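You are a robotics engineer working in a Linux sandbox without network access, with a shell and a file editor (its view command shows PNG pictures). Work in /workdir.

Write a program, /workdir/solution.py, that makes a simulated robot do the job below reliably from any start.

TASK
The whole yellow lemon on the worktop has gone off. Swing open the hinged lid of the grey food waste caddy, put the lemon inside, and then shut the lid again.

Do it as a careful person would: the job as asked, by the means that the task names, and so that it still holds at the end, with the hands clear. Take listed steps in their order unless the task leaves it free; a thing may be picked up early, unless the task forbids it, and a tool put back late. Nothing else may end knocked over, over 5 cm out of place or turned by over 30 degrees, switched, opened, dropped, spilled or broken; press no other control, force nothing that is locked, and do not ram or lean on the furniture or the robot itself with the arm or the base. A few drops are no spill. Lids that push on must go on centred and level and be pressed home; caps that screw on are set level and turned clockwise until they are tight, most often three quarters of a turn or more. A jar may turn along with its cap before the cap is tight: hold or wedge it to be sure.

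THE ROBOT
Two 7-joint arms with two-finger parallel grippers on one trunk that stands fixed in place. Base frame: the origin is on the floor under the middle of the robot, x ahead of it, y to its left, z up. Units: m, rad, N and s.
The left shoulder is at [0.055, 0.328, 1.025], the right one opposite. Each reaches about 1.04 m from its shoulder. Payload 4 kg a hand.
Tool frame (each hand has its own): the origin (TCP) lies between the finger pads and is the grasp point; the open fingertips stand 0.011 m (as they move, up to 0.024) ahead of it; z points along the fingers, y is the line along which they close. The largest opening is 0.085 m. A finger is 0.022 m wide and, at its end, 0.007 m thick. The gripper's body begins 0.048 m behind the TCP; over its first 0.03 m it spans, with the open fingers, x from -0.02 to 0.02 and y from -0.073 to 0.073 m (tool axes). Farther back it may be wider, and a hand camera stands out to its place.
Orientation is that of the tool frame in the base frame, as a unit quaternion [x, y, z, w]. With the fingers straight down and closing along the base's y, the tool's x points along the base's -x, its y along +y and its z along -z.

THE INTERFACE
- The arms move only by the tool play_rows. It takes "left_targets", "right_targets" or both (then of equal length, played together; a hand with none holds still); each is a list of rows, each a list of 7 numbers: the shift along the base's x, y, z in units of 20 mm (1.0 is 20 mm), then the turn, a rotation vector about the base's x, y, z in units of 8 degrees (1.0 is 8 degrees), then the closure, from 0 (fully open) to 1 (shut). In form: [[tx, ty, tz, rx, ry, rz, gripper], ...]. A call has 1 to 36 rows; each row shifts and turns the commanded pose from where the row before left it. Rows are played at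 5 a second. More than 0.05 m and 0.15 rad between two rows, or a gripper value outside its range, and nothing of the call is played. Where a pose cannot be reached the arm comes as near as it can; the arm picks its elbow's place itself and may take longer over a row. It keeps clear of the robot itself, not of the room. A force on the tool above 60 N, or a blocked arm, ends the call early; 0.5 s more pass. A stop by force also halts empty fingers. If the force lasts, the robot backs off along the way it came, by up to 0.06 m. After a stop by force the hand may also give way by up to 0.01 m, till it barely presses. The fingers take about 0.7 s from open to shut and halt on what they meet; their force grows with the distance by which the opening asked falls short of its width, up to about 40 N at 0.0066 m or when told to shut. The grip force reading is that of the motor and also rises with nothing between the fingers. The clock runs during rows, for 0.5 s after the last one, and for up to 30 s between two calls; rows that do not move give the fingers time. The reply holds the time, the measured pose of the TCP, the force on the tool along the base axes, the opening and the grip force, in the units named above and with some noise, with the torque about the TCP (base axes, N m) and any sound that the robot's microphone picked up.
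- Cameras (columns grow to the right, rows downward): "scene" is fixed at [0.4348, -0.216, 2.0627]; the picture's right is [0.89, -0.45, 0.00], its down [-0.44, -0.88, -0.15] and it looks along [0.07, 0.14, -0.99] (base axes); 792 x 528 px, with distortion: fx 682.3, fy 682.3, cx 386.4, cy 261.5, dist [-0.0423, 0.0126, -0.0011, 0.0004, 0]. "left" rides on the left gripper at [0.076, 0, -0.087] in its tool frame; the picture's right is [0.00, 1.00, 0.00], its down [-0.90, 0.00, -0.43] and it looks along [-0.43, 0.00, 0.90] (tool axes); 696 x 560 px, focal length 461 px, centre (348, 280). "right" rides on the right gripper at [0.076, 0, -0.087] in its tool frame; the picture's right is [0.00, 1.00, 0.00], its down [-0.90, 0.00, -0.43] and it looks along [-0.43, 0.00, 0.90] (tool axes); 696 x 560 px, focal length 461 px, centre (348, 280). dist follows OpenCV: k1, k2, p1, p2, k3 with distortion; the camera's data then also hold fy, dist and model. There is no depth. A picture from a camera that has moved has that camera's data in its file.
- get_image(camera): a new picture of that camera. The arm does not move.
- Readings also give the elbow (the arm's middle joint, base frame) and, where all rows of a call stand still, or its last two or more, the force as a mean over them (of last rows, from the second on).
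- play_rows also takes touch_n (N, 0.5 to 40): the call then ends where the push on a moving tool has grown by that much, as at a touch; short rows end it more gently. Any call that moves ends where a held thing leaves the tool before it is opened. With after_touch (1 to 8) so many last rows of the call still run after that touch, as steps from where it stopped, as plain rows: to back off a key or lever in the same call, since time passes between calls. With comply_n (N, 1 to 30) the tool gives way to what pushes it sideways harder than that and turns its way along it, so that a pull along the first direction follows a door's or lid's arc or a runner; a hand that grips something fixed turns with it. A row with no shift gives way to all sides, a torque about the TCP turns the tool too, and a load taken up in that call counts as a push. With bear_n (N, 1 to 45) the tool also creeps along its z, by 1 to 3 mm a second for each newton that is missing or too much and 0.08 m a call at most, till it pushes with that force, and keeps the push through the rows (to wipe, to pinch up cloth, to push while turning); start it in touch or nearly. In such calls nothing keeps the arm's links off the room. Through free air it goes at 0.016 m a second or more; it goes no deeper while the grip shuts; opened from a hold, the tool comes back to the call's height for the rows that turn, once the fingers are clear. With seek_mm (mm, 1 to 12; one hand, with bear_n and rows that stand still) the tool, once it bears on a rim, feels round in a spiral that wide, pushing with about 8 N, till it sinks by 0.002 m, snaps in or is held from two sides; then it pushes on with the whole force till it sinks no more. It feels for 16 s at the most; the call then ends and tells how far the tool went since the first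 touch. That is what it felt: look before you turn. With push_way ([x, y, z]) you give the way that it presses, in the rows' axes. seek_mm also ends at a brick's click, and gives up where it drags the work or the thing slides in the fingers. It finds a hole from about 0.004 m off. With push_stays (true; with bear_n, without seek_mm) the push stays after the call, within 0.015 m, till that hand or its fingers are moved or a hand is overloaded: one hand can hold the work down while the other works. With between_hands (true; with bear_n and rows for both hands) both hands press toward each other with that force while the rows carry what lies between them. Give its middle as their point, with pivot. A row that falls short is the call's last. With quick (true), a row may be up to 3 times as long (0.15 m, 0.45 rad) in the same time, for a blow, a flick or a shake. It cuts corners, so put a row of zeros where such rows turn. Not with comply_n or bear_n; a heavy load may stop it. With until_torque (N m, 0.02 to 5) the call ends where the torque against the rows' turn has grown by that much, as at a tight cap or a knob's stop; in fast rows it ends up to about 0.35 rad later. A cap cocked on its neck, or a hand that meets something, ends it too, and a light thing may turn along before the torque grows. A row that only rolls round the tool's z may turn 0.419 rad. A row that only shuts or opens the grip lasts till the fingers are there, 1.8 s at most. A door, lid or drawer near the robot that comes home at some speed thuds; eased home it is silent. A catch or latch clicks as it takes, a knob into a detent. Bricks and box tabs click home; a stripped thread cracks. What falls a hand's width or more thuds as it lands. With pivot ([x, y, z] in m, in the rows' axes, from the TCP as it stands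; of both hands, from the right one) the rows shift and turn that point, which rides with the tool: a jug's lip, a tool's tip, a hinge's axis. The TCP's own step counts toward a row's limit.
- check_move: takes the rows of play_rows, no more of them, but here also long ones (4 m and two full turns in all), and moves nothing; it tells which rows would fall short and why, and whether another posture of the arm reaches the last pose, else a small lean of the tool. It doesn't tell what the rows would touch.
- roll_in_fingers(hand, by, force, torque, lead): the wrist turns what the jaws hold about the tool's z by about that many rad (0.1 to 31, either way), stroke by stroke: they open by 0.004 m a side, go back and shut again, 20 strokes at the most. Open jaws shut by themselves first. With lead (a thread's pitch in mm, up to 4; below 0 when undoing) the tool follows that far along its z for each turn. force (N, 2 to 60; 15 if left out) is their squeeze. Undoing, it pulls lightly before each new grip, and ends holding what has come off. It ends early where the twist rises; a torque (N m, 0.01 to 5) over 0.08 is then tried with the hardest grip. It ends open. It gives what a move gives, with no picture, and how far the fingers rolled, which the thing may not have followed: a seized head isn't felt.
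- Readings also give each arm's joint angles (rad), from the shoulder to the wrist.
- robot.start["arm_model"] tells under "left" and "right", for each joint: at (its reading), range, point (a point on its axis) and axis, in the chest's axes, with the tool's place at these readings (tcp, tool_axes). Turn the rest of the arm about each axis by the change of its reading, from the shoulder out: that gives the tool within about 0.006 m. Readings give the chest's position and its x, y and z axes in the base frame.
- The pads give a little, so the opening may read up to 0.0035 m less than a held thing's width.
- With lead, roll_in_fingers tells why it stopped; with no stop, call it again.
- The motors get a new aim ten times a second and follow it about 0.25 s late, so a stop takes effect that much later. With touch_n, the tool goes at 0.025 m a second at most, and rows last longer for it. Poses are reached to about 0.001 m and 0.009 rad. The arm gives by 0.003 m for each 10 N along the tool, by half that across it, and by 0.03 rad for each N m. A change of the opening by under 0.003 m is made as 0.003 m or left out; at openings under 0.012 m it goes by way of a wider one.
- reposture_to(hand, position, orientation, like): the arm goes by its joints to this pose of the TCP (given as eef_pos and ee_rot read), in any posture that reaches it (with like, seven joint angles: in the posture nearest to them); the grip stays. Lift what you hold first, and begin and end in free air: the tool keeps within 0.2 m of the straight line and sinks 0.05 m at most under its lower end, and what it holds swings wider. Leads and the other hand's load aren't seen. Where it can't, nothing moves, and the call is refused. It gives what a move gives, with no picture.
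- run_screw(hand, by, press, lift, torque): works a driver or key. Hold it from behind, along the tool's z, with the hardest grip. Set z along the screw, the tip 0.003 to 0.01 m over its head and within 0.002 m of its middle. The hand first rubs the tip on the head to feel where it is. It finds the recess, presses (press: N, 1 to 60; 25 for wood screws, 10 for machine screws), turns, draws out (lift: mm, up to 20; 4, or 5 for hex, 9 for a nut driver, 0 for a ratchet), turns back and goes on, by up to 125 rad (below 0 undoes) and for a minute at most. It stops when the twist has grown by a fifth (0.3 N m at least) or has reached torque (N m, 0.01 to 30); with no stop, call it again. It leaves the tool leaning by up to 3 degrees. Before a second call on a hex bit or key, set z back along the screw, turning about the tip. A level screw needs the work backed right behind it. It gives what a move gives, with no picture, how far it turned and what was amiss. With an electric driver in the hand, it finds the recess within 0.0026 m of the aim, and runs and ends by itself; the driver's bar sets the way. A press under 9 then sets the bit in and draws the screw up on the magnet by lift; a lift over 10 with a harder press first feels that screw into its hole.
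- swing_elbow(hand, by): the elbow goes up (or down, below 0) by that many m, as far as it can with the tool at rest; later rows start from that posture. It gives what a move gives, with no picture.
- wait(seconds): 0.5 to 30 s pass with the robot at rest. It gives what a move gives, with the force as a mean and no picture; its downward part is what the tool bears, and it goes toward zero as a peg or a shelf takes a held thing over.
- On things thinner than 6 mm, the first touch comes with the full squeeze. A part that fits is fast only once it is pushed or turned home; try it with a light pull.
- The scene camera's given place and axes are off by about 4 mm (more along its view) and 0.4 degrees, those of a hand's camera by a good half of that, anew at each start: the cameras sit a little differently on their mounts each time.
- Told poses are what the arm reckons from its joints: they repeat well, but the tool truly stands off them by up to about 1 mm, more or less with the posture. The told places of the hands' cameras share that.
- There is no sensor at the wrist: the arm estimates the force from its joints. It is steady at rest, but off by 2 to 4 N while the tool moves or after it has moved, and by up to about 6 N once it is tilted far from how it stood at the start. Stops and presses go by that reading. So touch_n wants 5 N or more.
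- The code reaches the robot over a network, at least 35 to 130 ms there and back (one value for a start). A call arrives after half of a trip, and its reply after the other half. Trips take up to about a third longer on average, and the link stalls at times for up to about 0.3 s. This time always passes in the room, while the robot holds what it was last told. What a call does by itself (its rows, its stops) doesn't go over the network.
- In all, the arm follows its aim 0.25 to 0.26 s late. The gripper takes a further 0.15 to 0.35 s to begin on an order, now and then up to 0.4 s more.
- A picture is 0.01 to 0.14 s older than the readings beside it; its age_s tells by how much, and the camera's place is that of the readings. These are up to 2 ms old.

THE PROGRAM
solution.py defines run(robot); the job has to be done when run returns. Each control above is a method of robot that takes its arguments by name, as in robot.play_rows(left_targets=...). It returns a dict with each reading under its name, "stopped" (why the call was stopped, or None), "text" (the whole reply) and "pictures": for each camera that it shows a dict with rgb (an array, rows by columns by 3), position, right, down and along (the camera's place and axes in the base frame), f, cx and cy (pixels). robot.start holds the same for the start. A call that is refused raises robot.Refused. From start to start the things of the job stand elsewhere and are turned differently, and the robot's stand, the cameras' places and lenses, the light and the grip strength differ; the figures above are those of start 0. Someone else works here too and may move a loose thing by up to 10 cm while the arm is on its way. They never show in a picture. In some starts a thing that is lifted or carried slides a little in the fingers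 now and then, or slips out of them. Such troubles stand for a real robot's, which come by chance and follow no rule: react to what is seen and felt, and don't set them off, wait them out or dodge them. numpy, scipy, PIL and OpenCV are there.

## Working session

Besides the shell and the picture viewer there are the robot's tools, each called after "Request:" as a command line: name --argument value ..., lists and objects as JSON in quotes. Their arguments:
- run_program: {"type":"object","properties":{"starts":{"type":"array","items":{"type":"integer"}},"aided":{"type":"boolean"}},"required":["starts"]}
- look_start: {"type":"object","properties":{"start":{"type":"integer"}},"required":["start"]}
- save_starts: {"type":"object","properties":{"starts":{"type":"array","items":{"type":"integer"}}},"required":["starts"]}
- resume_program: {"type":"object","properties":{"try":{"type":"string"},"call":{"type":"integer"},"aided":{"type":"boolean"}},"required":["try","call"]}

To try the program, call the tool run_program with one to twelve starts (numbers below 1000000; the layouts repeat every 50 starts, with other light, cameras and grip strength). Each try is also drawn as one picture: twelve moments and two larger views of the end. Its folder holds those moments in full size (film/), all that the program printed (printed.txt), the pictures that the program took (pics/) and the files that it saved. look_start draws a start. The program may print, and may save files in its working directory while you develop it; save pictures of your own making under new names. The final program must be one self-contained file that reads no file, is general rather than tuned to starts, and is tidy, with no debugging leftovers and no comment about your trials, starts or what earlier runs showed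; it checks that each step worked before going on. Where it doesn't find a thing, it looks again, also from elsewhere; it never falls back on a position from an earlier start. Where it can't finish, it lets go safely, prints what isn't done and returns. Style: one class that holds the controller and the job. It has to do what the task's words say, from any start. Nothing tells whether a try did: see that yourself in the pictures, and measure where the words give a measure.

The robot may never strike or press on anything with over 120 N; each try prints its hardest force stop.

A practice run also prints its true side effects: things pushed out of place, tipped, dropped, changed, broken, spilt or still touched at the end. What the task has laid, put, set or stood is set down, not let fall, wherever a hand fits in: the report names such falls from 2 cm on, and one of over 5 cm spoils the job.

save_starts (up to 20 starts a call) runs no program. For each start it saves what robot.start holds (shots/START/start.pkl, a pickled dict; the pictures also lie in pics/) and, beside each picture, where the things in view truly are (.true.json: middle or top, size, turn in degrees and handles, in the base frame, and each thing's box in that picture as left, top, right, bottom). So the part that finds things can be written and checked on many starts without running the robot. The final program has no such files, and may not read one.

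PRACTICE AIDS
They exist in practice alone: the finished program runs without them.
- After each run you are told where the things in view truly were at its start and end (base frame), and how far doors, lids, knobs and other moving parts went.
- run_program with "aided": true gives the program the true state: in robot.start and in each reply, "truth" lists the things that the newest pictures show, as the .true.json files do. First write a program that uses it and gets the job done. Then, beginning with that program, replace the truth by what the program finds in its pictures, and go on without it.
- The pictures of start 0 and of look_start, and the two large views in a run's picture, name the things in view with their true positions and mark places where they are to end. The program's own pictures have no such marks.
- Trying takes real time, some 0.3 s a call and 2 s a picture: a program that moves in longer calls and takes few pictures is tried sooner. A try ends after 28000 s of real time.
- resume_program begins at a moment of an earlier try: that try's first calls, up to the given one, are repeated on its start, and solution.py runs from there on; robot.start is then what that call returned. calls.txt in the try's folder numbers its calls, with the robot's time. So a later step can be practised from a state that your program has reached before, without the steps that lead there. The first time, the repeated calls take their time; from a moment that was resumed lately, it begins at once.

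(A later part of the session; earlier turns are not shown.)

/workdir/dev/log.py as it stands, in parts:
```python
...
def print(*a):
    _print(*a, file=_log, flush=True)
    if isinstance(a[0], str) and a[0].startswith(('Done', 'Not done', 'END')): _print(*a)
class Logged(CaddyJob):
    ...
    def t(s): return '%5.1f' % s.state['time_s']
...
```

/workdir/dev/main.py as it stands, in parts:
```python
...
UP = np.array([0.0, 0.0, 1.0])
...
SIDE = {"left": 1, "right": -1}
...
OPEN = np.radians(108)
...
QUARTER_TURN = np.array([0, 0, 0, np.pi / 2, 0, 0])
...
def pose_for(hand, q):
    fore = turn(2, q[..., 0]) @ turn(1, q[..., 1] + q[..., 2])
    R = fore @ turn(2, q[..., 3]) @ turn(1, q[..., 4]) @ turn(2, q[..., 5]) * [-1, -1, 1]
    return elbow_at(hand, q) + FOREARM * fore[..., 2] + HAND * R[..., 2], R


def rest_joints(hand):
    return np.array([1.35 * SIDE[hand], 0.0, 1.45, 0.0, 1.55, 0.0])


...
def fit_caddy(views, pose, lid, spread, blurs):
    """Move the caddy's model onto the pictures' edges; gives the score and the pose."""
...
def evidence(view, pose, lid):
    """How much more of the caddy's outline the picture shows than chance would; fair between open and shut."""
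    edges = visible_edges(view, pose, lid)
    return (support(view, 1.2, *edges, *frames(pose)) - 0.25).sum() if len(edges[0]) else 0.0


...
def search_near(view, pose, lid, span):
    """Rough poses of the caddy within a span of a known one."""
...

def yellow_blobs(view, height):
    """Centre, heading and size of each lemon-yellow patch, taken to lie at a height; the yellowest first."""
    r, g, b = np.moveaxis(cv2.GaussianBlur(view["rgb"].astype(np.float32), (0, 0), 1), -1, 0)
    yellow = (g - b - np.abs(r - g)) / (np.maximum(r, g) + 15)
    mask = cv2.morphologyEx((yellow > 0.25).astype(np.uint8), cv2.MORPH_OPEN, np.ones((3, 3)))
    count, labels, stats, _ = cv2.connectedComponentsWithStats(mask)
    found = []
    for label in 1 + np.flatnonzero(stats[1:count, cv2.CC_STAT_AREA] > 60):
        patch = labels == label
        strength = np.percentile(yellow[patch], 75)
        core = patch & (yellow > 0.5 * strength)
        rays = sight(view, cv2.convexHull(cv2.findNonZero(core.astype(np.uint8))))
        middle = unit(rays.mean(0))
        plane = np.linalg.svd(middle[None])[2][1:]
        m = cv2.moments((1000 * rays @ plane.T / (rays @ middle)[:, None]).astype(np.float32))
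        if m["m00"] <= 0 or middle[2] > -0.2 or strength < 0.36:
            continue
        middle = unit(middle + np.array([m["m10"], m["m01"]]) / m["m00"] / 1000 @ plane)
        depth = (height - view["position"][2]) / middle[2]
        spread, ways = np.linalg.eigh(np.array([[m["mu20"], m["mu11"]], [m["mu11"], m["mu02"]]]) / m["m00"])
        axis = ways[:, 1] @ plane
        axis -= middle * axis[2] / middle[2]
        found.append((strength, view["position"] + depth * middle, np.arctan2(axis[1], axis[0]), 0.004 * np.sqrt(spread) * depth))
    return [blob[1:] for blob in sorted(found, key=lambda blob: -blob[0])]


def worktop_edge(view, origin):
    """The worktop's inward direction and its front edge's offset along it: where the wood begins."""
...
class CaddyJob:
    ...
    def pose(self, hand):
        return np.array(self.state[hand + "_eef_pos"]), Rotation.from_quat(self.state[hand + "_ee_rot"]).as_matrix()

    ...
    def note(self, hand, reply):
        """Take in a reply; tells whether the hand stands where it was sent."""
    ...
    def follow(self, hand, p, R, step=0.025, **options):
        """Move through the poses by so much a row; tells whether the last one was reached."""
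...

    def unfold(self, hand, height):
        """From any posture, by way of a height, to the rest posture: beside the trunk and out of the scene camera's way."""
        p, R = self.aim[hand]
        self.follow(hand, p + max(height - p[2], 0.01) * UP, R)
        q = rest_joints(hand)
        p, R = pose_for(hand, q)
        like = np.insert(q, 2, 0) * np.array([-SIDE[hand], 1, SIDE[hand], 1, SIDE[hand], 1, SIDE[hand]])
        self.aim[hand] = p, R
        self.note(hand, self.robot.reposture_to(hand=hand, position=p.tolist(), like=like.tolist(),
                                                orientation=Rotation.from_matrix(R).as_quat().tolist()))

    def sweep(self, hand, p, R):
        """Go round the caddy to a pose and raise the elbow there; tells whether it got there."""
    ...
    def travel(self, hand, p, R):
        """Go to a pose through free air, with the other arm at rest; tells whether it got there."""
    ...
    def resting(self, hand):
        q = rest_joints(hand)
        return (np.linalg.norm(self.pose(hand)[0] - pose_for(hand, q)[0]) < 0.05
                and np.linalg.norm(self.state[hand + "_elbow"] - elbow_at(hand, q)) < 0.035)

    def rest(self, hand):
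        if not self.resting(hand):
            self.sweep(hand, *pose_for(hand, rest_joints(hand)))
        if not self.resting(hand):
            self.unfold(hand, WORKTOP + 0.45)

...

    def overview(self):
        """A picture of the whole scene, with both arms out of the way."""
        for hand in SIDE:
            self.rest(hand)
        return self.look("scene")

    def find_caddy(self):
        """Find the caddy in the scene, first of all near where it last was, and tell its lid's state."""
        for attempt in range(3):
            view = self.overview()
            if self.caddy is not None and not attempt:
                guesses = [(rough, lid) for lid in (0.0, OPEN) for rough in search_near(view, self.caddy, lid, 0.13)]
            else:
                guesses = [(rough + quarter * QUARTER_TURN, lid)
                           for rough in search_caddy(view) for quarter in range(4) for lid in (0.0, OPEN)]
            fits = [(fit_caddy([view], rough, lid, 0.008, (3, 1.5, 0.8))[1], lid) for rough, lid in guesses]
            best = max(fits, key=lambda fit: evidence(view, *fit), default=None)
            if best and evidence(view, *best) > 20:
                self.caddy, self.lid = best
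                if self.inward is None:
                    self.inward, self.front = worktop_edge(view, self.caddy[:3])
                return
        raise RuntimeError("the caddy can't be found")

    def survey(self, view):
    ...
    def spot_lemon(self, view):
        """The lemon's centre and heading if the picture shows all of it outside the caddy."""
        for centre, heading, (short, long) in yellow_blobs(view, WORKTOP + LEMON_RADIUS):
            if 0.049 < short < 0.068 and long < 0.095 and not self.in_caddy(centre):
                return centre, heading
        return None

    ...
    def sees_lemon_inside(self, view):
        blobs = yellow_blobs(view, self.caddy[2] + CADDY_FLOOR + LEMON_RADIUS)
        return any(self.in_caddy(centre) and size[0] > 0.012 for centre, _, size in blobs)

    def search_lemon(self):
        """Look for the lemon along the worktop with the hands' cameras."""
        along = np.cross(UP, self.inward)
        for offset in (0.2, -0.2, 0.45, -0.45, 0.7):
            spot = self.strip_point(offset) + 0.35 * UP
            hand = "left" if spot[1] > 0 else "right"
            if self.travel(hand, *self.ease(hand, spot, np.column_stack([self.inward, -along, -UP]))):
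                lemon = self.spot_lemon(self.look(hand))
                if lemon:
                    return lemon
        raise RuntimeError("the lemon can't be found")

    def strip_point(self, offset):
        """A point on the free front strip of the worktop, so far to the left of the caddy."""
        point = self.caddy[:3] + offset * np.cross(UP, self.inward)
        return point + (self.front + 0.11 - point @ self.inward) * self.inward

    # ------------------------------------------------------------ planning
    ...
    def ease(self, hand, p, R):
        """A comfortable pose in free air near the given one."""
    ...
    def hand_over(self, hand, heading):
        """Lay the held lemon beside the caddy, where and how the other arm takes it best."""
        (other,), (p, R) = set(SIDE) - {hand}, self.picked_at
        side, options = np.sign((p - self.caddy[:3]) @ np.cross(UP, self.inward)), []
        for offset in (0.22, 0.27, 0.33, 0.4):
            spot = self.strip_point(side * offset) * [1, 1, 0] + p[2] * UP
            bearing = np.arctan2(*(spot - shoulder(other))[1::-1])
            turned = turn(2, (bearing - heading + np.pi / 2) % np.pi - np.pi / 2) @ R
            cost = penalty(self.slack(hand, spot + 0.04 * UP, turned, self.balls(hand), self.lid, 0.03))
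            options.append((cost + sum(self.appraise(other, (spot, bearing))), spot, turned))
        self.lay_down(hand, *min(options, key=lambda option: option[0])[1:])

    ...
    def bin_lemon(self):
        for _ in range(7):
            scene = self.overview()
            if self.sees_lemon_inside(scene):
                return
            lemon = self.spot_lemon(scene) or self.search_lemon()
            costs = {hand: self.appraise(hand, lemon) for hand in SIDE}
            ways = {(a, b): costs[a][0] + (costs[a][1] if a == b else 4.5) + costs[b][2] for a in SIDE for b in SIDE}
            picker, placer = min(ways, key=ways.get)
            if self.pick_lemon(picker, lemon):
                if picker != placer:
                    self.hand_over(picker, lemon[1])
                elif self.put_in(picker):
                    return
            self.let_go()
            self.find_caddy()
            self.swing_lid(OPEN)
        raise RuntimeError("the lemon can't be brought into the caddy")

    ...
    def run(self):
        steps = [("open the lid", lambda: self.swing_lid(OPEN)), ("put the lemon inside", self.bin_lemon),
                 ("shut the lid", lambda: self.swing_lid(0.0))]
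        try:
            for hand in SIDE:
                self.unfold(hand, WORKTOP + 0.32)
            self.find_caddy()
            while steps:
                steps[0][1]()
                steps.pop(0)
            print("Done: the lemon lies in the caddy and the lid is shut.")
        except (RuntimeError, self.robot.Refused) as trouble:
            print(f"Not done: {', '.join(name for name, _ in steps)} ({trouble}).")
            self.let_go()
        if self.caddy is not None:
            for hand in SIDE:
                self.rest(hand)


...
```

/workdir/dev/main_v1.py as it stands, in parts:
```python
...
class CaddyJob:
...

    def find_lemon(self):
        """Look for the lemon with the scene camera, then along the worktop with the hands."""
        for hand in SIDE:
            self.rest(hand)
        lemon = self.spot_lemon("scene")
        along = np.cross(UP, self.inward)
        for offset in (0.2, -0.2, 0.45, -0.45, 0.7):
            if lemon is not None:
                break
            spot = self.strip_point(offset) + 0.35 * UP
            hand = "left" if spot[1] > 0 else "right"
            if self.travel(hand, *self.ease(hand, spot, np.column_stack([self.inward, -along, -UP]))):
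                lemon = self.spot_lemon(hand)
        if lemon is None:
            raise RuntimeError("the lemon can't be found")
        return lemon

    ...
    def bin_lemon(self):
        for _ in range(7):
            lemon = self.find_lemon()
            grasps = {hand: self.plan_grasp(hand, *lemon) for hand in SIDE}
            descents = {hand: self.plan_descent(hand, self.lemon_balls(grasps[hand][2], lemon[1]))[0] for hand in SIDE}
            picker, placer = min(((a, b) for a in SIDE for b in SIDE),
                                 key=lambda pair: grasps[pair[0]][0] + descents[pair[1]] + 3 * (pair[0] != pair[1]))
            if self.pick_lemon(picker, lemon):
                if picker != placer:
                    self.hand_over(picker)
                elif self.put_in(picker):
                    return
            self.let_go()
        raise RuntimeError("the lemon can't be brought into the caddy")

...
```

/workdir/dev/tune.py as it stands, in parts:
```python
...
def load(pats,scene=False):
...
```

View /workdir/runs/024_start26/film.png

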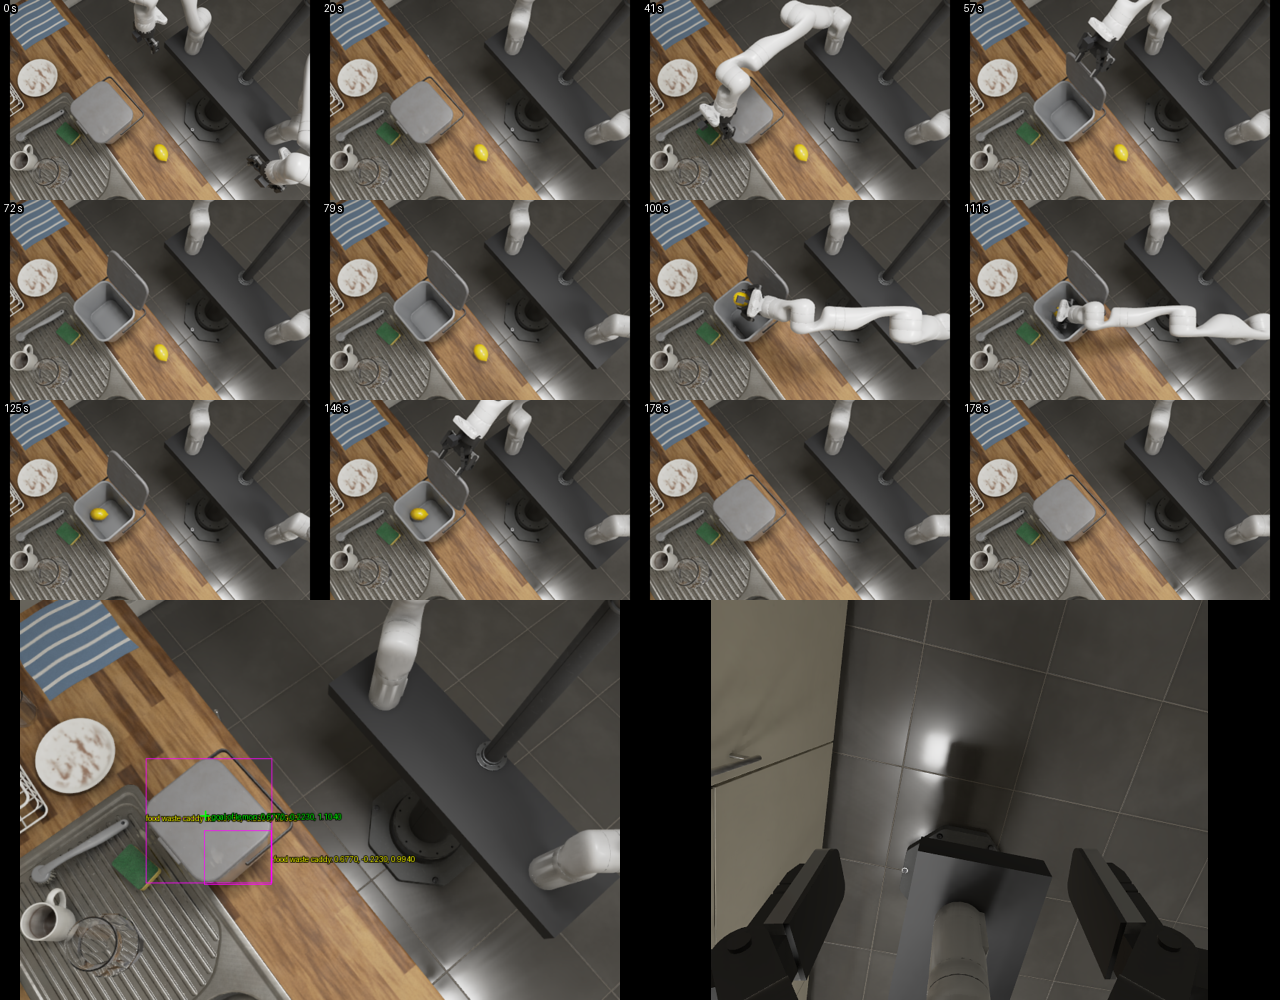

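```bash
cd /workdir && cut -c1-330 runs/024_start12/log.txt | sed -n 1,40p; grep -h set_down runs/024_start*/log.txt; cat runs/024_start26/printed.txt
```

```text
 20.4 find_caddy [ 0.591 -0.244  0.9    5.218 -0.004  0.001] 0 true [ 0.586 -0.249] lid -0 xy err [5. 5.] tab err(u,s,n) [-2.   8.4  0. ]
 20.4 SWING 0.7 right [-0.009  0.    -1.   ] [ 12.5   2.5  -7.5 -22.5]
 20.4 route right 0.00 gap 92
 34.0 at right [ 0.547 -0.22   1.214] elbow off 0.055 -> 0.055 [ 0.11  0.45 -0.56  0.83  0.53  1.84  1.66]
 34.0 survey 0.0069 score 0.45 true [ 0.586 -0.249] lid -0 xy err [-0.  1.] tab err(u,s,n) [-0.5  1.5  0.9]
 34.0 route right 0.00 gap 75
 37.0 at right [ 0.626 -0.331  1.194] elbow off 0.050 -> 0.050 [-0.07  0.59 -0.52  0.66  0.54  1.8   1.91]
 37.0 confirm True score 0.40 true [ 0.586 -0.249] lid -0 xy err [-1.  1.] tab err(u,s,n) [-1.2  0.8  1.2]
 38.9 confirm True score 0.37 true [ 0.586 -0.249] lid -0 xy err [-0.  1.] tab err(u,s,n) [-1.1  0.6  1.3]
 44.6 grip right 0.0655 0.0699 19.3 [-0.3, 1.6, 0.1]
 58.3 back_off 0.0699 [2.7, 3.6, 5.1] [1.258, 0.707, 0.497, 1.0, 1.129, 1.901, 1.464]
 64.2 route right 0.04 gap 65
 66.8 at right [ 0.449 -0.05   1.329] elbow off 0.027 -> 0.027 [1.34 0.4  0.38 0.85 0.82 1.84 1.54]
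 66.8 survey 0.0154 score 0.50 true [ 0.578 -0.236] lid 108 xy err [-1.  1.] tab err(u,s,n) [-0.4 -0.3  1.3]
 66.8 swing True
 66.8 route right 0.05 gap 52
 77.1 at right [ 0.137 -0.677  1.177] elbow off 0.042 -> 0.042 [ 0.06 -0.11  1.28  1.48  0.13  1.56 -0.12]
 79.2   !! right None [('right hand out of reach, approached as far as the arm can', 'row 6 (row 6: joint 6 at its end (1 is at the shoulder); short by 0.011 m and 0.0 rad)'), ("right joints allow a turn about the tool's z of", [3.142, -2.967])] [-1.9, 0.6, -0.8] [  0.556   0.359 -35.5  ] 0.005 [-0.62, 0.157, 1.016, 0.862, -0.19
 82.4 inside False [0.492, 0.137, 0.928]
 82.4 lemon (array([0.494, 0.141, 0.929]), -1.35) [0.492, 0.137, 0.928] 
 82.4 appraise left [0.494 0.141 0.929] [0.    1.085 3.973]
 82.4 appraise right [0.494 0.141 0.929] [0.108 0.751 0.   ]
 82.4 route right 0.11 gap 67
 97.5 at right [0.492 0.136 1.041] elbow off 0.029 -> 0.029 [ 0.73  0.81 -0.25  0.67  0.17  1.6  -2.23]
 97.5 lemon (array([0.491, 0.137, 0.929]), -1.34) [0.492, 0.137, 0.928] 
 97.5 route right 0.00 gap 79
 99.0 at right [0.491 0.137 0.993] elbow off 0.030 -> 0.030 [ 0.75  0.88 -0.23  0.67  0.18  1.6  -2.24]
 99.0 lemon (array([0.491, 0.136, 0.929]), -1.34) [0.492, 0.137, 0.928] 
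105.3 grip right 0.0000 0.0525 24.2 [-1.6, 3.5, 2.2]
107.1 PICK right True 0.0519
107.1 route right 0.74 gap 49
115.9 at right [ 0.561 -0.269  1.16 ] elbow off 0.042 -> 0.042 [-0.06  0.49 -0.38  0.88  0.19  1.77 -0.45]
115.9 survey 0.0014 score 0.52 true [ 0.578 -0.236] lid 108 xy err [0. 0.] tab err(u,s,n) [-0.3  1.5  0.1]
129.5 grip right 0.0720 0.072 0.1 [-0.9, 2.4, -0.6]
129.5 set_down [ 0.575 -0.227  0.954] [ 0.575 -0.227  0.938] tilt 2
135.7 inside True [0.575, -0.227, 0.932]
135.7 PUT right True [0.575, -0.227, 0.932] true [ 0.578 -0.236] lid 108 xy err [0. 0.] tab err(u,s,n) [-0.3  1.5  0.1]
135.7 SWING 0.8 right [-0.009  0.     1.   ] [ 12.5   2.5  -7.5 -22.5]
135.7 route right 0.05 gap 55
140.8 at right [ 0.451 -0.01   1.253] elbow off 0.003 -> 0.003 [ 1.26  0.62  0.03  1.06  1.23  1.96 -1.88]
113.0 set_down [ 0.579 -0.121  0.956] [ 0.579 -0.121  0.938] tilt 8
129.5 set_down [ 0.575 -0.227  0.954] [ 0.575 -0.227  0.938] tilt 2
116.6 set_down [ 0.657 -0.083  0.954] [ 0.656 -0.083  0.937] tilt 22
165.5 set_down [ 0.648 -0.212  0.955] [ 0.648 -0.213  0.941] tilt 33
126.1 set_down [0.653 0.066 0.954] [0.653 0.066 0.937] tilt 5
174.1 set_down [ 0.604 -0.156  0.955] [ 0.604 -0.155  0.938] tilt 2
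120.2 set_down [0.622 0.007 0.952] [0.621 0.007 0.939] tilt 10
114.7 set_down [ 0.743 -0.252  0.954] [ 0.744 -0.252  0.941] tilt 39
112.8 set_down [ 0.696 -0.267  0.954] [ 0.697 -0.267  0.94 ] tilt 37
121.1 set_down [ 0.675 -0.301  0.952] [ 0.675 -0.3    0.94 ] tilt 27
112.3 set_down [ 0.659 -0.24   0.954] [ 0.66  -0.24   0.943] tilt 4
116.2 set_down [ 0.405 -0.522  0.954] [ 0.405 -0.522  0.94 ] tilt 1
Done: the lemon lies in the caddy and the lid is shut.
END 177.8 cpu 20
```

```bash
cd /workdir && cat > dev/relay.py <<'EOF'


class Relay(Logged):
    forced = False
    def hand_over(s, hand, h):
        s.forced = True
        super().hand_over(hand, h)
    def appraise(s, hand, lemon):
        r = list(super().appraise(hand, lemon))
        if not s.forced:
            if hand == 'left': r[2] += 100
            else: r[0] += 100
        return tuple(r)
Logged = Relay
EOF
cat dev/main.py dev/log.py dev/relay.py > solution.py
```

```text
(no output)
```

Request:
run_program --starts '[28,23,54,70,61,68]' --aided true

```text
start 28: the program ran to its end; ended at 215 s after 77 calls; force stops 0; side effects: none; picture: runs/025_start28/film.png
truly, at the start (base frame, m): food waste caddy lid middle [0.667, -0.286, 1.095], turned to -0.0 degrees (shut 0.0, open 108.0); lemon middle [0.64, 0.354, 0.928]; food waste caddy middle [0.666, -0.286, 0.994], turned 116.0 degrees; food waste caddy handle middle [0.582, -0.327, 1.053], turned to -94.0 degrees (shut -94.0, open 94.0)
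truly, at the end (base frame, m): food waste caddy lid middle [0.656, -0.289, 1.095], turned to -0.0 degrees (shut 0.0, open 108.0); lemon middle [0.666, -0.288, 0.932]; food waste caddy middle [0.655, -0.29, 0.994], turned 116.0 degrees
truly, parts that move: food waste caddy lid turns from 0 (shut) to 108 (open) degrees: -0 at the start, -0 to 108 on the way, -0 at the end; food waste caddy handle turns from -94 (shut) to 94 (open) degrees: -94 at the start, -94 to -94 on the way, -94 at the end; spray head slides from 0 (shut) to 150 (open) mm: -0 at the start, -0 to -0 on the way, -0 at the end; spray rocker turns from 12 (shut) to 0 (open) degrees: 0 at the start, 0 to 0 on the way, 0 at the end; pause button slides from 3 (shut) to 0 (open) mm: -0 at the start, -0 to -0 on the way, -0 at the end; toaster browning dial turns from 0 (shut) to 250 (open) degrees: 100 at the start, 100 to 100 on the way, 100 at the end; strainer knob slides from 0 (shut) to 4 (open) mm: 0 at the start, 0 to 0 on the way, 0 at the end
Done: the lemon lies in the caddy and the lid is shut.
END 214.9 cpu 30

start 23: the program ran to its end; ended at 239 s after 88 calls; force stops 0; side effects: none; picture: runs/025_start23/film.png
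truly, at the start (base frame, m): food waste caddy lid middle [0.709, -0.222, 1.095], turned to -0.0 degrees (shut 0.0, open 108.0); lemon middle [0.737, 0.393, 0.928]; food waste caddy middle [0.71, -0.222, 0.994], turned -65.0 degrees
truly, at the end (base frame, m): food waste caddy lid middle [0.675, -0.295, 1.095], turned to -0.0 degrees (shut 0.0, open 108.0); lemon middle [0.66, -0.287, 0.932]; food waste caddy middle [0.676, -0.294, 0.994], turned -60.0 degrees
truly, parts that move: food waste caddy lid turns from 0 (shut) to 108 (open) degrees: -0 at the start, -0 to 108 on the way, -0 at the end; food waste caddy handle turns from -94 (shut) to 94 (open) degrees: -94 at the start, -94 to -94 on the way, -94 at the end; spray rocker turns from 12 (shut) to 0 (open) degrees: 0 at the start, 0 to 0 on the way, 0 at the end; spray head slides from 0 (shut) to 150 (open) mm: -0 at the start, -0 to -0 on the way, -0 at the end; pause button slides from 3 (shut) to 0 (open) mm: -0 at the start, -0 to -0 on the way, -0 at the end; toaster browning dial turns from 0 (shut) to 250 (open) degrees: 100 at the start, 100 to 100 on the way, 100 at the end
Done: the lemon lies in the caddy and the lid is shut.
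END 238.8 cpu 36

start 54: the program ran to its end; ended at 214 s after 77 calls; force stops 0; side effects: none; picture: runs/025_start54/film.png
truly, at the start (base frame, m): food waste caddy lid middle [0.662, -0.244, 1.095], turned to -0.0 degrees (shut 0.0, open 108.0); lemon middle [0.725, 0.184, 0.928]; food waste caddy middle [0.663, -0.243, 0.994], turned -45.0 degrees; food waste caddy handle middle [0.729, -0.177, 1.053], turned to -94.0 degrees (shut -94.0, open 94.0)
truly, at the end (base frame, m): food waste caddy lid middle [0.669, -0.231, 1.097], turned to -0.0 degrees (shut 0.0, open 108.0); lemon middle [0.701, -0.247, 0.933]; food waste caddy middle [0.671, -0.231, 0.995], turned -46.0 degrees
truly, parts that move: food waste caddy lid turns from 0 (shut) to 108 (open) degrees: -0 at the start, -0 to 108 on the way, -0 at the end; food waste caddy handle turns from -94 (shut) to 94 (open) degrees: -94 at the start, -94 to -94 on the way, -94 at the end; tap spout turns from -29 (shut) to 75 (open) degrees: -29.3 at the start, -29.3 to -29.3 on the way, -29.3 at the end
Done: the lemon lies in the caddy and the lid is shut.
END 214.0 cpu 31

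start 70: the program ran to its end; ended at 241 s after 85 calls; force stops 0; side effects: none; picture: runs/025_start70/film.png
truly, at the start (base frame, m): food waste caddy lid middle [0.654, -0.123, 1.095], turned to -0.0 degrees (shut 0.0, open 108.0); lemon middle [0.574, 0.077, 0.928]; food waste caddy middle [0.653, -0.122, 0.994], turned 41.0 degrees; food waste caddy handle middle [0.592, -0.051, 1.053], turned to -94.0 degrees (shut -94.0, open 94.0)
truly, at the end (base frame, m): food waste caddy lid middle [0.645, -0.115, 1.095], turned to -0.0 degrees (shut 0.0, open 108.0); lemon middle [0.639, -0.134, 0.932]; food waste caddy middle [0.644, -0.114, 0.994], turned 40.0 degrees
truly, parts that move: food waste caddy lid turns from 0 (shut) to 108 (open) degrees: -0 at the start, -0 to 108 on the way, -0 at the end; food waste caddy handle turns from -94 (shut) to 94 (open) degrees: -94 at the start, -94 to -94 on the way, -94 at the end; pause button slides from 3 (shut) to 0 (open) mm: -0 at the start, -0 to -0 on the way, -0 at the end; spray rocker turns from 12 (shut) to 0 (open) degrees: 0 at the start, 0 to 0 on the way, 0 at the end; spray head slides from 0 (shut) to 150 (open) mm: -0 at the start, -0 to -0 on the way, -0 at the end; strainer knob slides from 0 (shut) to 4 (open) mm: 0 at the start, 0 to 0 on the way, 0 at the end
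Done: the lemon lies in the caddy and the lid is shut.
END 241.2 cpu 29

start 61: the program ran to its end; ended at 215 s after 76 calls; force stops 0; side effects: none; picture: runs/025_start61/film.png
truly, at the start (base frame, m): food waste caddy lid middle [0.568, -0.121, 1.095], turned to -0.0 degrees (shut 0.0, open 108.0); lemon middle [0.607, 0.331, 0.928]; food waste caddy middle [0.569, -0.12, 0.994], turned -49.0 degrees; food waste caddy handle middle [0.64, -0.059, 1.053], turned to -94.0 degrees (shut -94.0, open 94.0)
truly, at the end (base frame, m): food waste caddy lid middle [0.569, -0.119, 1.095], turned to -0.0 degrees (shut 0.0, open 108.0); lemon middle [0.585, -0.123, 0.932]; food waste caddy middle [0.57, -0.118, 0.994], turned -49.0 degrees
truly, parts that move: food waste caddy lid turns from 0 (shut) to 108 (open) degrees: -0 at the start, -0 to 108 on the way, -0 at the end; food waste caddy handle turns from -94 (shut) to 94 (open) degrees: -94 at the start, -94 to -94 on the way, -94 at the end; pause button slides from 3 (shut) to 0 (open) mm: -0 at the start, -0 to -0 on the way, -0 at the end; spray rocker turns from 12 (shut) to 0 (open) degrees: 0 at the start, 0 to 0 on the way, 0 at the end; spray head slides from 0 (shut) to 150 (open) mm: -0 at the start, -0 to -0 on the way, -0 at the end; tap spout turns from -29 (shut) to 75 (open) degrees: -29.3 at the start, -29.3 to -29.3 on the way, -29.3 at the end; toaster browning dial turns from 0 (shut) to 250 (open) degrees: 100 at the start, 100 to 100 on the way, 100 at the end; strainer knob slides from 0 (shut) to 4 (open) mm: 0 at the start, 0 to 0 on the way, 0 at the end
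solution.py:1093: RuntimeWarning: invalid value encountered in arccos
  a = s.pose(hand)[0]; super().set_down(hand, floor, o); print(s.t(), 'set_down', a, s.pose(hand)[0], 'tilt %.0f' % np.degrees(np.arccos(-s.pose(hand)[1][2, 2])))
Done: the lemon lies in the caddy and the lid is shut.
END 214.8 cpu 31

start 68: the program ran to its end; ended at 263 s after 95 calls; force stops 0; side effects: none; picture: runs/025_start68/film.png
truly, at the start (base frame, m): food waste caddy lid middle [0.609, -0.198, 1.095], turned to -0.0 degrees (shut 0.0, open 108.0); lemon middle [0.714, 0.091, 0.928]; food waste caddy middle [0.609, -0.197, 0.994], turned 15.0 degrees; food waste caddy handle middle [0.584, -0.107, 1.053], turned to -94.0 degrees (shut -94.0, open 94.0)
truly, at the end (base frame, m): food waste caddy lid middle [0.642, -0.236, 1.095], turned to -0.0 degrees (shut 0.0, open 108.0); lemon middle [0.621, -0.232, 0.932]; food waste caddy middle [0.641, -0.235, 0.994], turned 16.0 degrees
truly, parts that move: food waste caddy lid turns from 0 (shut) to 108 (open) degrees: -0 at the start, -0 to 108 on the way, -0 at the end; food waste caddy handle turns from -94 (shut) to 94 (open) degrees: -94 at the start, -94 to -94 on the way, -94 at the end; pause button slides from 3 (shut) to 0 (open) mm: -0 at the start, -0 to -0 on the way, -0 at the end; spray rocker turns from 12 (shut) to 0 (open) degrees: 0 at the start, 0 to 0 on the way, 0 at the end; spray head slides from 0 (shut) to 150 (open) mm: -0 at the start, -0 to -0 on the way, -0 at the end; strainer knob slides from 0 (shut) to 4 (open) mm: 0 at the start, 0 to 0 on the way, 0 at the end; tap spout turns from -29 (shut) to 75 (open) degrees: -29.3 at the start, -29.3 to -29.3 on the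 way, -29.3 at the end; tap temperature collar turns from 0 (shut) to 80 (open) degrees: 0 at the start, 0 to 0 on the way, 0 at the end
Done: the lemon lies in the caddy and the lid is shut.
END 262.5 cpu 34
```

```bash
cd /workdir; for s in 28 23 54 70 61 68; do echo "== $s"; grep -E '!!|##|False|HANDOVER|PICK|set_down|PUT' runs/025_start$s/log.txt | cut -c1-260; grep route runs/025_start$s/log.txt | awk '{printf "%s/%s ", $(NF-2), $NF}'; echo; done
```

```text
== 28
 69.9 inside False [0.64, 0.354, 0.928]
 92.5 PICK left True 0.0505
 92.5 HANDOVER
104.9 set_down [0.628 0.039 0.973] [0.627 0.04  0.933] tilt 0
117.0 inside False [0.631, 0.044, 0.928]
142.6 PICK right True 0.0513
162.7 set_down [ 0.674 -0.288  0.954] [ 0.674 -0.288  0.937] tilt 23
168.8 PUT right True [0.668, -0.29, 0.932] true [ 0.656 -0.292] lid 108 xy err [0. 1.] tab err(u,s,n) [-1.5 -0.9  0.6]
0.00/135 0.00/73 0.00/89 0.00/80 0.00/129 0.00/79 0.20/39 0.02/122 0.03/69 0.00/78 0.40/47 0.02/51 0.00/100 0.00/63 0.00/132 
== 23
 38.0 confirm False score 0.15 true [ 0.676 -0.299] lid -0 xy err [38. 79.] tab err(u,s,n) [-67.  -62.5  -0.2]
 43.1 swing False
 96.9 inside False [0.737, 0.393, 0.928]
115.2 PICK left True 0.0524
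115.2 HANDOVER
127.9 set_down [0.668 0.032 0.972] [0.669 0.033 0.933] tilt 9
139.6 inside False [0.667, 0.032, 0.928]
163.5 PICK right True 0.0524
185.6 set_down [ 0.668 -0.293  0.956] [ 0.669 -0.294  0.939] tilt 4
191.8 PUT right True [0.661, -0.289, 0.932] true [ 0.677 -0.296] lid 108 xy err [-1. -1.] tab err(u,s,n) [ 0.1  0.8 -0.8]
0.00/181 0.00/90 0.00/127 0.00/177 0.00/87 0.00/83 0.00/194 0.00/125 0.00/77 0.21/39 0.03/109 0.03/61 0.00/76 0.42/47 0.50/45 0.00/63 0.00/86 0.00/75 0.00/168 
== 54
 70.6 inside False [0.725, 0.184, 0.928]
 89.8 PICK left True 0.0499
 89.8 HANDOVER
100.4 set_down [0.613 0.101 0.971] [0.613 0.1   0.933] tilt 14
110.4 inside False [0.614, 0.1, 0.928]
134.6 PICK right True 0.0504
156.7 set_down [ 0.698 -0.242  0.956] [ 0.698 -0.242  0.938] tilt 6
162.9 PUT right True [0.701, -0.247, 0.934] true [ 0.671 -0.231] lid 108 xy err [ 2. -0.] tab err(u,s,n) [ 0.3  2.3 -0.2]
0.00/179 0.00/85 0.00/83 0.00/203 0.00/120 0.00/74 0.23/39 0.00/103 0.04/62 0.00/77 0.45/48 0.49/52 0.00/58 0.00/86 0.00/68 0.00/172 
== 70
 81.0   !! right None [('right hand out of reach, approached as far as the arm can', 'row 6 (row 6: joint 6 at its end (1 is at the shoulder); short by 0.011 m and 0.0 rad)'), ("right joints allow a turn about the tool's z of", [3.142, -2.967])] [-1.2, -1.9, -
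 84.0 inside False [0.574, 0.077, 0.928]
110.8 PICK left True 0.0501
110.8 HANDOVER
123.3 set_down [0.617 0.216 0.972] [0.617 0.216 0.932] tilt 10
132.4 inside False [0.614, 0.214, 0.928]
159.0 PICK right True 0.0496
181.7 set_down [ 0.64  -0.118  0.951] [ 0.641 -0.118  0.94 ] tilt 2
187.8 PUT right True [0.639, -0.133, 0.932] true [ 0.644 -0.113] lid 108 xy err [ 0. -2.] tab err(u,s,n) [-1.3 -1.6 -0. ]
0.00/129 0.00/59 0.03/50 0.16/57 0.80/18 0.78/21 0.03/39 0.47/24 0.00/120 0.17/56 0.01/40 0.88/43 0.08/41 0.03/60 0.00/51 0.00/125 
== 61
 72.4 inside False [0.607, 0.331, 0.928]
 90.4 PICK left True 0.0511
 90.4 HANDOVER
101.3 set_down [0.559 0.213 0.973] [0.559 0.213 0.933] tilt nan
112.1 inside False [0.562, 0.217, 0.928]
132.6 PICK left True 0.0515
153.0 set_down [ 0.582 -0.122  0.954] [ 0.581 -0.122  0.938] tilt 7
159.1 PUT left True [0.585, -0.122, 0.932] true [ 0.57  -0.118] lid 108 xy err [-2. -1.] tab err(u,s,n) [-1.1  2.3 -1.4]
0.00/166 0.00/99 0.00/88 0.00/212 0.00/129 0.00/79 0.19/39 0.00/92 0.00/110 0.00/79 0.59/46 0.05/57 0.00/265 0.00/90 0.00/84 0.00/89 
== 68
 38.0 confirm False score 0.07 true [ 0.647 -0.25 ] lid -0 xy err [-38.  56.] tab err(u,s,n) [-63.4 -25.    0.9]
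 43.1 swing False
106.7 inside False [0.714, 0.091, 0.928]
127.3 PICK left True 0.0525
127.3 HANDOVER
139.6 set_down [0.616 0.095 0.972] [0.616 0.095 0.933] tilt 16
149.8 inside False [0.613, 0.092, 0.928]
176.0 PICK right True 0.0525
201.0 set_down [ 0.628 -0.236  0.957] [ 0.629 -0.237  0.94 ] tilt 3
207.3 PUT right True [0.622, -0.234, 0.932] true [ 0.642 -0.238] lid 108 xy err [1. 0.] tab err(u,s,n) [0.3 1.5 1.7]
0.00/118 0.00/63 0.00/88 0.00/117 0.00/61 0.04/54 0.16/52 0.00/111 0.00/68 0.22/39 0.00/113 0.10/63 0.00/56 0.74/49 0.51/48 0.06/57 0.05/66 0.00/54 0.00/119 
```

View /workdir/runs/025_start54/film.png

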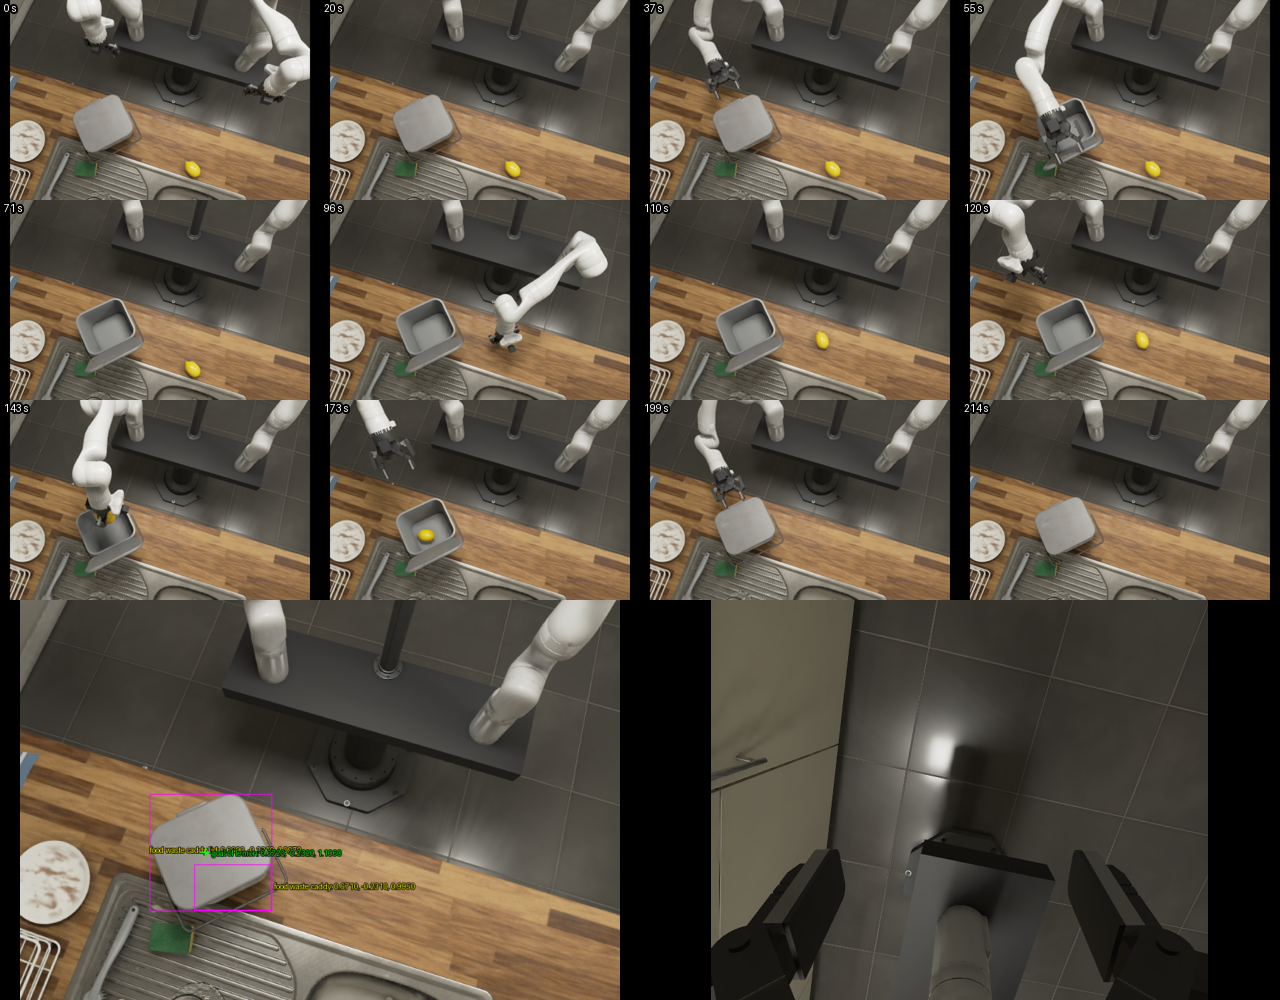

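```bash
cd /workdir && cp dev/main.py dev/main_v4.py && grep -l "lemon None" runs/02[0-5]*/log.txt; python - <<'EOF'
s = open('dev/main.py').read()
def rep(a, b):
    global s
    assert s.count(a) == 1, (s.count(a), a)
    s = s.replace(a, b)

rep('''    def unfold(self, hand, height):
        """From any posture, by way of a height, to the rest posture: beside the trunk and out of the scene camera's way."""
        p, R = self.aim[hand]
        self.follow(hand, p + max(height - p[2], 0.01) * UP, R)
        q = rest_joints(hand)
        p, R = pose_for(hand, q)
        like = np.insert(q, 2, 0) * np.array([-SIDE[hand], 1, SIDE[hand], 1, SIDE[hand], 1, SIDE[hand]])
        self.aim[hand] = p, R
        self.note(hand, self.robot.reposture_to(hand=hand, position=p.tolist(), like=like.tolist(),
                                                orientation=Rotation.from_matrix(R).as_quat().tolist()))
''', '''    def take_posture(self, hand, q):
        """Go by the joints to these angles; tells whether it got there."""
        p, R = self.aim[hand] = pose_for(hand, q)
        like = np.insert(q, 2, 0) * np.array([-SIDE[hand], 1, SIDE[hand], 1, SIDE[hand], 1, SIDE[hand]])
        try:
            return self.note(hand, self.robot.reposture_to(hand=hand, position=p.tolist(), like=like.tolist(),
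                                                           orientation=Rotation.from_matrix(R).as_quat().tolist()))
        except self.robot.Refused:
            self.aim[hand] = self.pose(hand)
            return False

    def unfold(self, hand, height):
        """From any posture, by way of a height, to the rest posture: beside the trunk and out of the scene camera's way."""
        p, R = self.aim[hand]
        self.follow(hand, p + max(height - p[2], 0.01) * UP, R)
        self.take_posture(hand, rest_joints(hand))
''')

rep('''        if not self.resting(hand):
            self.sweep(hand, *pose_for(hand, rest_joints(hand)))
''', '''        if not self.resting(hand) and self.caddy is not None:
            self.sweep(hand, *pose_for(hand, rest_joints(hand)))
''')

rep('''    def overview(self):
        """A picture of the whole scene, with both arms out of the way."""
        for hand in SIDE:
            self.rest(hand)
        return self.look("scene")

    def find_caddy(self):
        """Find the caddy in the scene, first of all near where it last was, and tell its lid's state."""
        for attempt in range(3):
            view = self.overview()
            if self.caddy is not None and not attempt:
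                guesses = [(rough, lid) for lid in (0.0, OPEN) for rough in search_near(view, self.caddy, lid, 0.13)]
            else:
                guesses = [(rough + quarter * QUARTER_TURN, lid)
                           for rough in search_caddy(view) for quarter in range(4) for lid in (0.0, OPEN)]
            fits = [(fit_caddy([view], rough, lid, 0.008, (3, 1.5, 0.8))[1], lid) for rough, lid in guesses]
            best = max(fits, key=lambda fit: evidence(view, *fit), default=None)
            if best and evidence(view, *best) > 20:
                self.caddy, self.lid = best
                if self.inward is None:
                    self.inward, self.front = worktop_edge(view, self.caddy[:3])
                return
        raise RuntimeError("the caddy can't be found")
''', '''    def pan(self, hand):
        """Pictures from a hand that is raised at its rest and swung high over the worktop."""
        raised, views = rest_joints(hand) - [0, 0.3, 0.35, 0, 0, 0], []
        if self.take_posture(hand, raised):
            for swing in (0.5, -0.1, -0.7):
                if self.take_posture(hand, np.r_[swing * SIDE[hand], raised[1:]]):
                    views.append(self.look(hand))
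            self.take_posture(hand, raised)
        self.take_posture(hand, rest_joints(hand))
        return views

    def lookouts(self):
        """Sets of pictures to seek things in: twice the scene's, with both arms out of the way, then the hands'."""
        for hand in SIDE:
            self.rest(hand)
        for _ in range(2):
            yield [self.look("scene")]
        yield [view for hand in SIDE for view in self.pan(hand)]

    def find_caddy(self):
        """Find the caddy, first of all near where it last was, and tell its lid's state."""
        near = self.caddy
        for views in self.lookouts():
            fits = [(view, fit_caddy([view], rough, lid, 0.008, (3, 1.5, 0.8))[1], lid)
                    for view in views for rough, lid in caddy_guesses(view, near)]
            best = max(fits, key=lambda fit: evidence(*fit), default=None)
            if best and evidence(*best) > 20:
                view, self.caddy, self.lid = best
                if self.inward is None:
                    self.inward, self.front = worktop_edge(view, self.caddy[:3])
                return
            near = None
        raise RuntimeError("the caddy can't be found")
''')

rep('''def yellow_blobs(view, height):''', '''def caddy_guesses(view, near):
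    """Rough poses and lid angles of the caddy: near a pose if one is given, else anywhere in the picture."""
    if near is not None:
        return [(rough, lid) for lid in (0.0, OPEN) for rough in search_near(view, near, lid, 0.13)]
    return [(rough + quarter * QUARTER_TURN, lid) for rough in search_caddy(view) for quarter in range(4) for lid in (0.0, OPEN)]


def yellow_blobs(view, height):''')

rep('''    def search_lemon(self):
        """Look for the lemon along the worktop with the hands' cameras."""
        along = np.cross(UP, self.inward)
        for offset in (0.2, -0.2, 0.45, -0.45, 0.7):
            spot = self.strip_point(offset) + 0.35 * UP
            hand = "left" if spot[1] > 0 else "right"
            if self.travel(hand, *self.ease(hand, spot, np.column_stack([self.inward, -along, -UP]))):
                lemon = self.spot_lemon(self.look(hand))
                if lemon:
                    return lemon
        raise RuntimeError("the lemon can't be found")

    def strip_point(self, offset):
        """A point on the free front strip of the worktop, so far to the left of the caddy."""
        point = self.caddy[:3] + offset * np.cross(UP, self.inward)
        return point + (self.front + 0.11 - point @ self.inward) * self.inward
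''', '''    def find_lemon(self):
        """The lemon's centre and heading on the worktop, or None if it lies in the caddy."""
        for views in self.lookouts():
            for view in views:
                lemon = self.spot_lemon(view)
                if lemon or self.sees_lemon_inside(view):
                    return lemon
        raise RuntimeError("the lemon can't be found")
''')

rep('''        side, options = np.sign((p - self.caddy[:3]) @ np.cross(UP, self.inward)), []
        for offset in (0.22, 0.27, 0.33, 0.4):
            spot = self.strip_point(side * offset) * [1, 1, 0] + p[2] * UP
''', '''        along, options = np.cross(UP, self.inward), []
        side = np.sign((p - self.caddy[:3]) @ along)
        for offset in (0.22, 0.27, 0.33, 0.4):
            spot = (self.caddy[:3] @ along + side * offset) * along + (self.front + 0.11) * self.inward + p[2] * UP
''')

rep('''            scene = self.overview()
            if self.sees_lemon_inside(scene):
                return
            lemon = self.spot_lemon(scene) or self.search_lemon()
''', '''            lemon = self.find_lemon()
            if lemon is None:
                return
''')

rep('''        if self.caddy is not None:
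            for hand in SIDE:
                self.rest(hand)
''', '''        for hand in SIDE:
            self.rest(hand)
''')
open('dev/main.py', 'w').write(s)
EOF
cat > dev/blind.py <<'EOF'


class Blind(Logged):
    blind = {'find_caddy': 2, 'find_lemon': 2}
    def look(s, camera):
        v = super().look(camera)
        if camera == 'scene':
            who = __import__('inspect').stack()[2].function
            if s.blind.get(who, 0) > 0:
                s.blind[who] -= 1
                v['rgb'] = np.full_like(v['rgb'], 90)
        return v
    def find_caddy(s):
        super().find_caddy(); print(s.t(), 'edge', s.inward, s.front)
Logged = Blind
EOF
cat dev/main.py dev/log.py dev/blind.py > solution.py; python -m pyflakes dev/main.py 2>&1 | head; grep -n "overview\|strip_point\|search_lemon" dev/*.py
```

```text
runs/022_start12/log.txt
runs/022_start20/log.txt
runs/022_start8/log.txt
runs/024_start2/log.txt
runs/024_start20/log.txt
runs/025_start70/log.txt
python3.13: No module named pyflakes
dev/fc.py:12:        j.overview=ov
dev/main_v1.py:519:            spot = self.strip_point(offset) + 0.35 * UP
dev/main_v1.py:527:    def strip_point(self, offset):
dev/main_v1.py:770:            spots = np.array([self.strip_point(offset) for offset in choices[:, 0]])
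dev/main_v2.py:499:    def overview(self):
dev/main_v2.py:508:            view = self.overview()
dev/main_v2.py:554:    def search_lemon(self):
dev/main_v2.py:558:            spot = self.strip_point(offset) + 0.35 * UP
dev/main_v2.py:566:    def strip_point(self, offset):
dev/main_v2.py:850:            spots = np.array([self.strip_point(offset) for offset in choices[:, 0]])
dev/main_v2.py:891:            scene = self.overview()
dev/main_v2.py:894:            lemon = self.spot_lemon(scene) or self.search_lemon()
dev/main_v3.py:520:    def overview(self):
dev/main_v3.py:529:            view = self.overview()
dev/main_v3.py:576:    def search_lemon(self):
dev/main_v3.py:580:            spot = self.strip_point(offset) + 0.35 * UP
dev/main_v3.py:588:    def strip_point(self, offset):
dev/main_v3.py:898:            spots = np.array([self.strip_point(offset) for offset in choices[:, 0]])
dev/main_v3.py:939:            scene = self.overview()
dev/main_v3.py:942:            lemon = self.spot_lemon(scene) or self.search_lemon()
dev/main_v4.py:542:    def overview(self):
dev/main_v4.py:551:            view = self.overview()
dev/main_v4.py:602:    def search_lemon(self):
dev/main_v4.py:606:            spot = self.strip_point(offset) + 0.35 * UP
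dev/main_v4.py:614:    def strip_point(self, offset):
dev/main_v4.py:940:            spot = self.strip_point(side * offset) * [1, 1, 0] + p[2] * UP
dev/main_v4.py:975:            scene = self.overview()
dev/main_v4.py:978:            lemon = self.spot_lemon(scene) or self.search_lemon()
dev/tune.py:41:            if (e['camera']=='scene')!=scene or e['why'] in('pick_lemon','search_lemon','spot_lemon','sees_lemon_inside') or 'food waste caddy' not in e['truth']: continue
```

```bash
cd /workdir && for f in 024_start2 024_start20 025_start70; do grep -A4 "lemon None" runs/$f/log.txt | cut -c1-300; echo; done; python - <<'EOF'
import pickle, numpy as np
from PIL import Image
ims=[]
for f in ['024_start2','024_start20','025_start70']:
    vs=pickle.load(open(f'runs/{f}/views.pkl','rb'))
    sc=[v for v in vs if v['camera']=='scene']
    v=[v for v in sc if v['lid']>0][0]
    ims.append(v['view']['rgb'])
Image.fromarray(np.vstack([np.hstack(ims[:2]),np.hstack([ims[2],ims[2]*0])])).save('/tmp/a.png')
EOF
```

```text
 77.7 lemon None [0.606, 0.3, 0.928] []
 77.7 route left 0.88 gap 20
 85.4 at left [0.605 0.238 1.247] elbow off 0.051 -> 0.051 [-0.08  0.52 -0.58  0.6   0.3   1.8  -0.3 ]
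 85.4 lemon (array([0.609, 0.3  , 0.929]), 3.07) [0.606, 0.3, 0.928] 
 85.4 appraise left [0.609 0.3   0.929] [0.057 1.099 0.023]

106.4 lemon None [0.574, 0.077, 0.928] [(array([0.582, 0.097, 0.929]), np.float64(2.2625181454838166), array([0.03 , 0.064]))]
106.4 route left 0.52 gap 21
117.1 at left [0.618 0.05  1.25 ] elbow off 0.043 -> 0.043 [ 0.29  0.58 -0.51  0.53  0.33  1.64 -0.67]
117.1 lemon (array([0.573, 0.079, 0.929]), -1.43) [0.574, 0.077, 0.928] 
117.1 appraise left [0.573 0.079 0.929] [0.042 1.174 4.292]

 84.0 lemon None [0.574, 0.077, 0.928] []
 84.0 route left 0.80 gap 18
 94.0 at left [0.618 0.071 1.25 ] elbow off 0.049 -> 0.049 [ 0.23  0.57 -0.6   0.55  0.39  1.66 -0.68]
 94.0 lemon (array([0.573, 0.077, 0.929]), -1.42) [0.574, 0.077, 0.928] 
 94.0 appraise left [0.573 0.077 0.929] [0.053 1.695 3.741]
```

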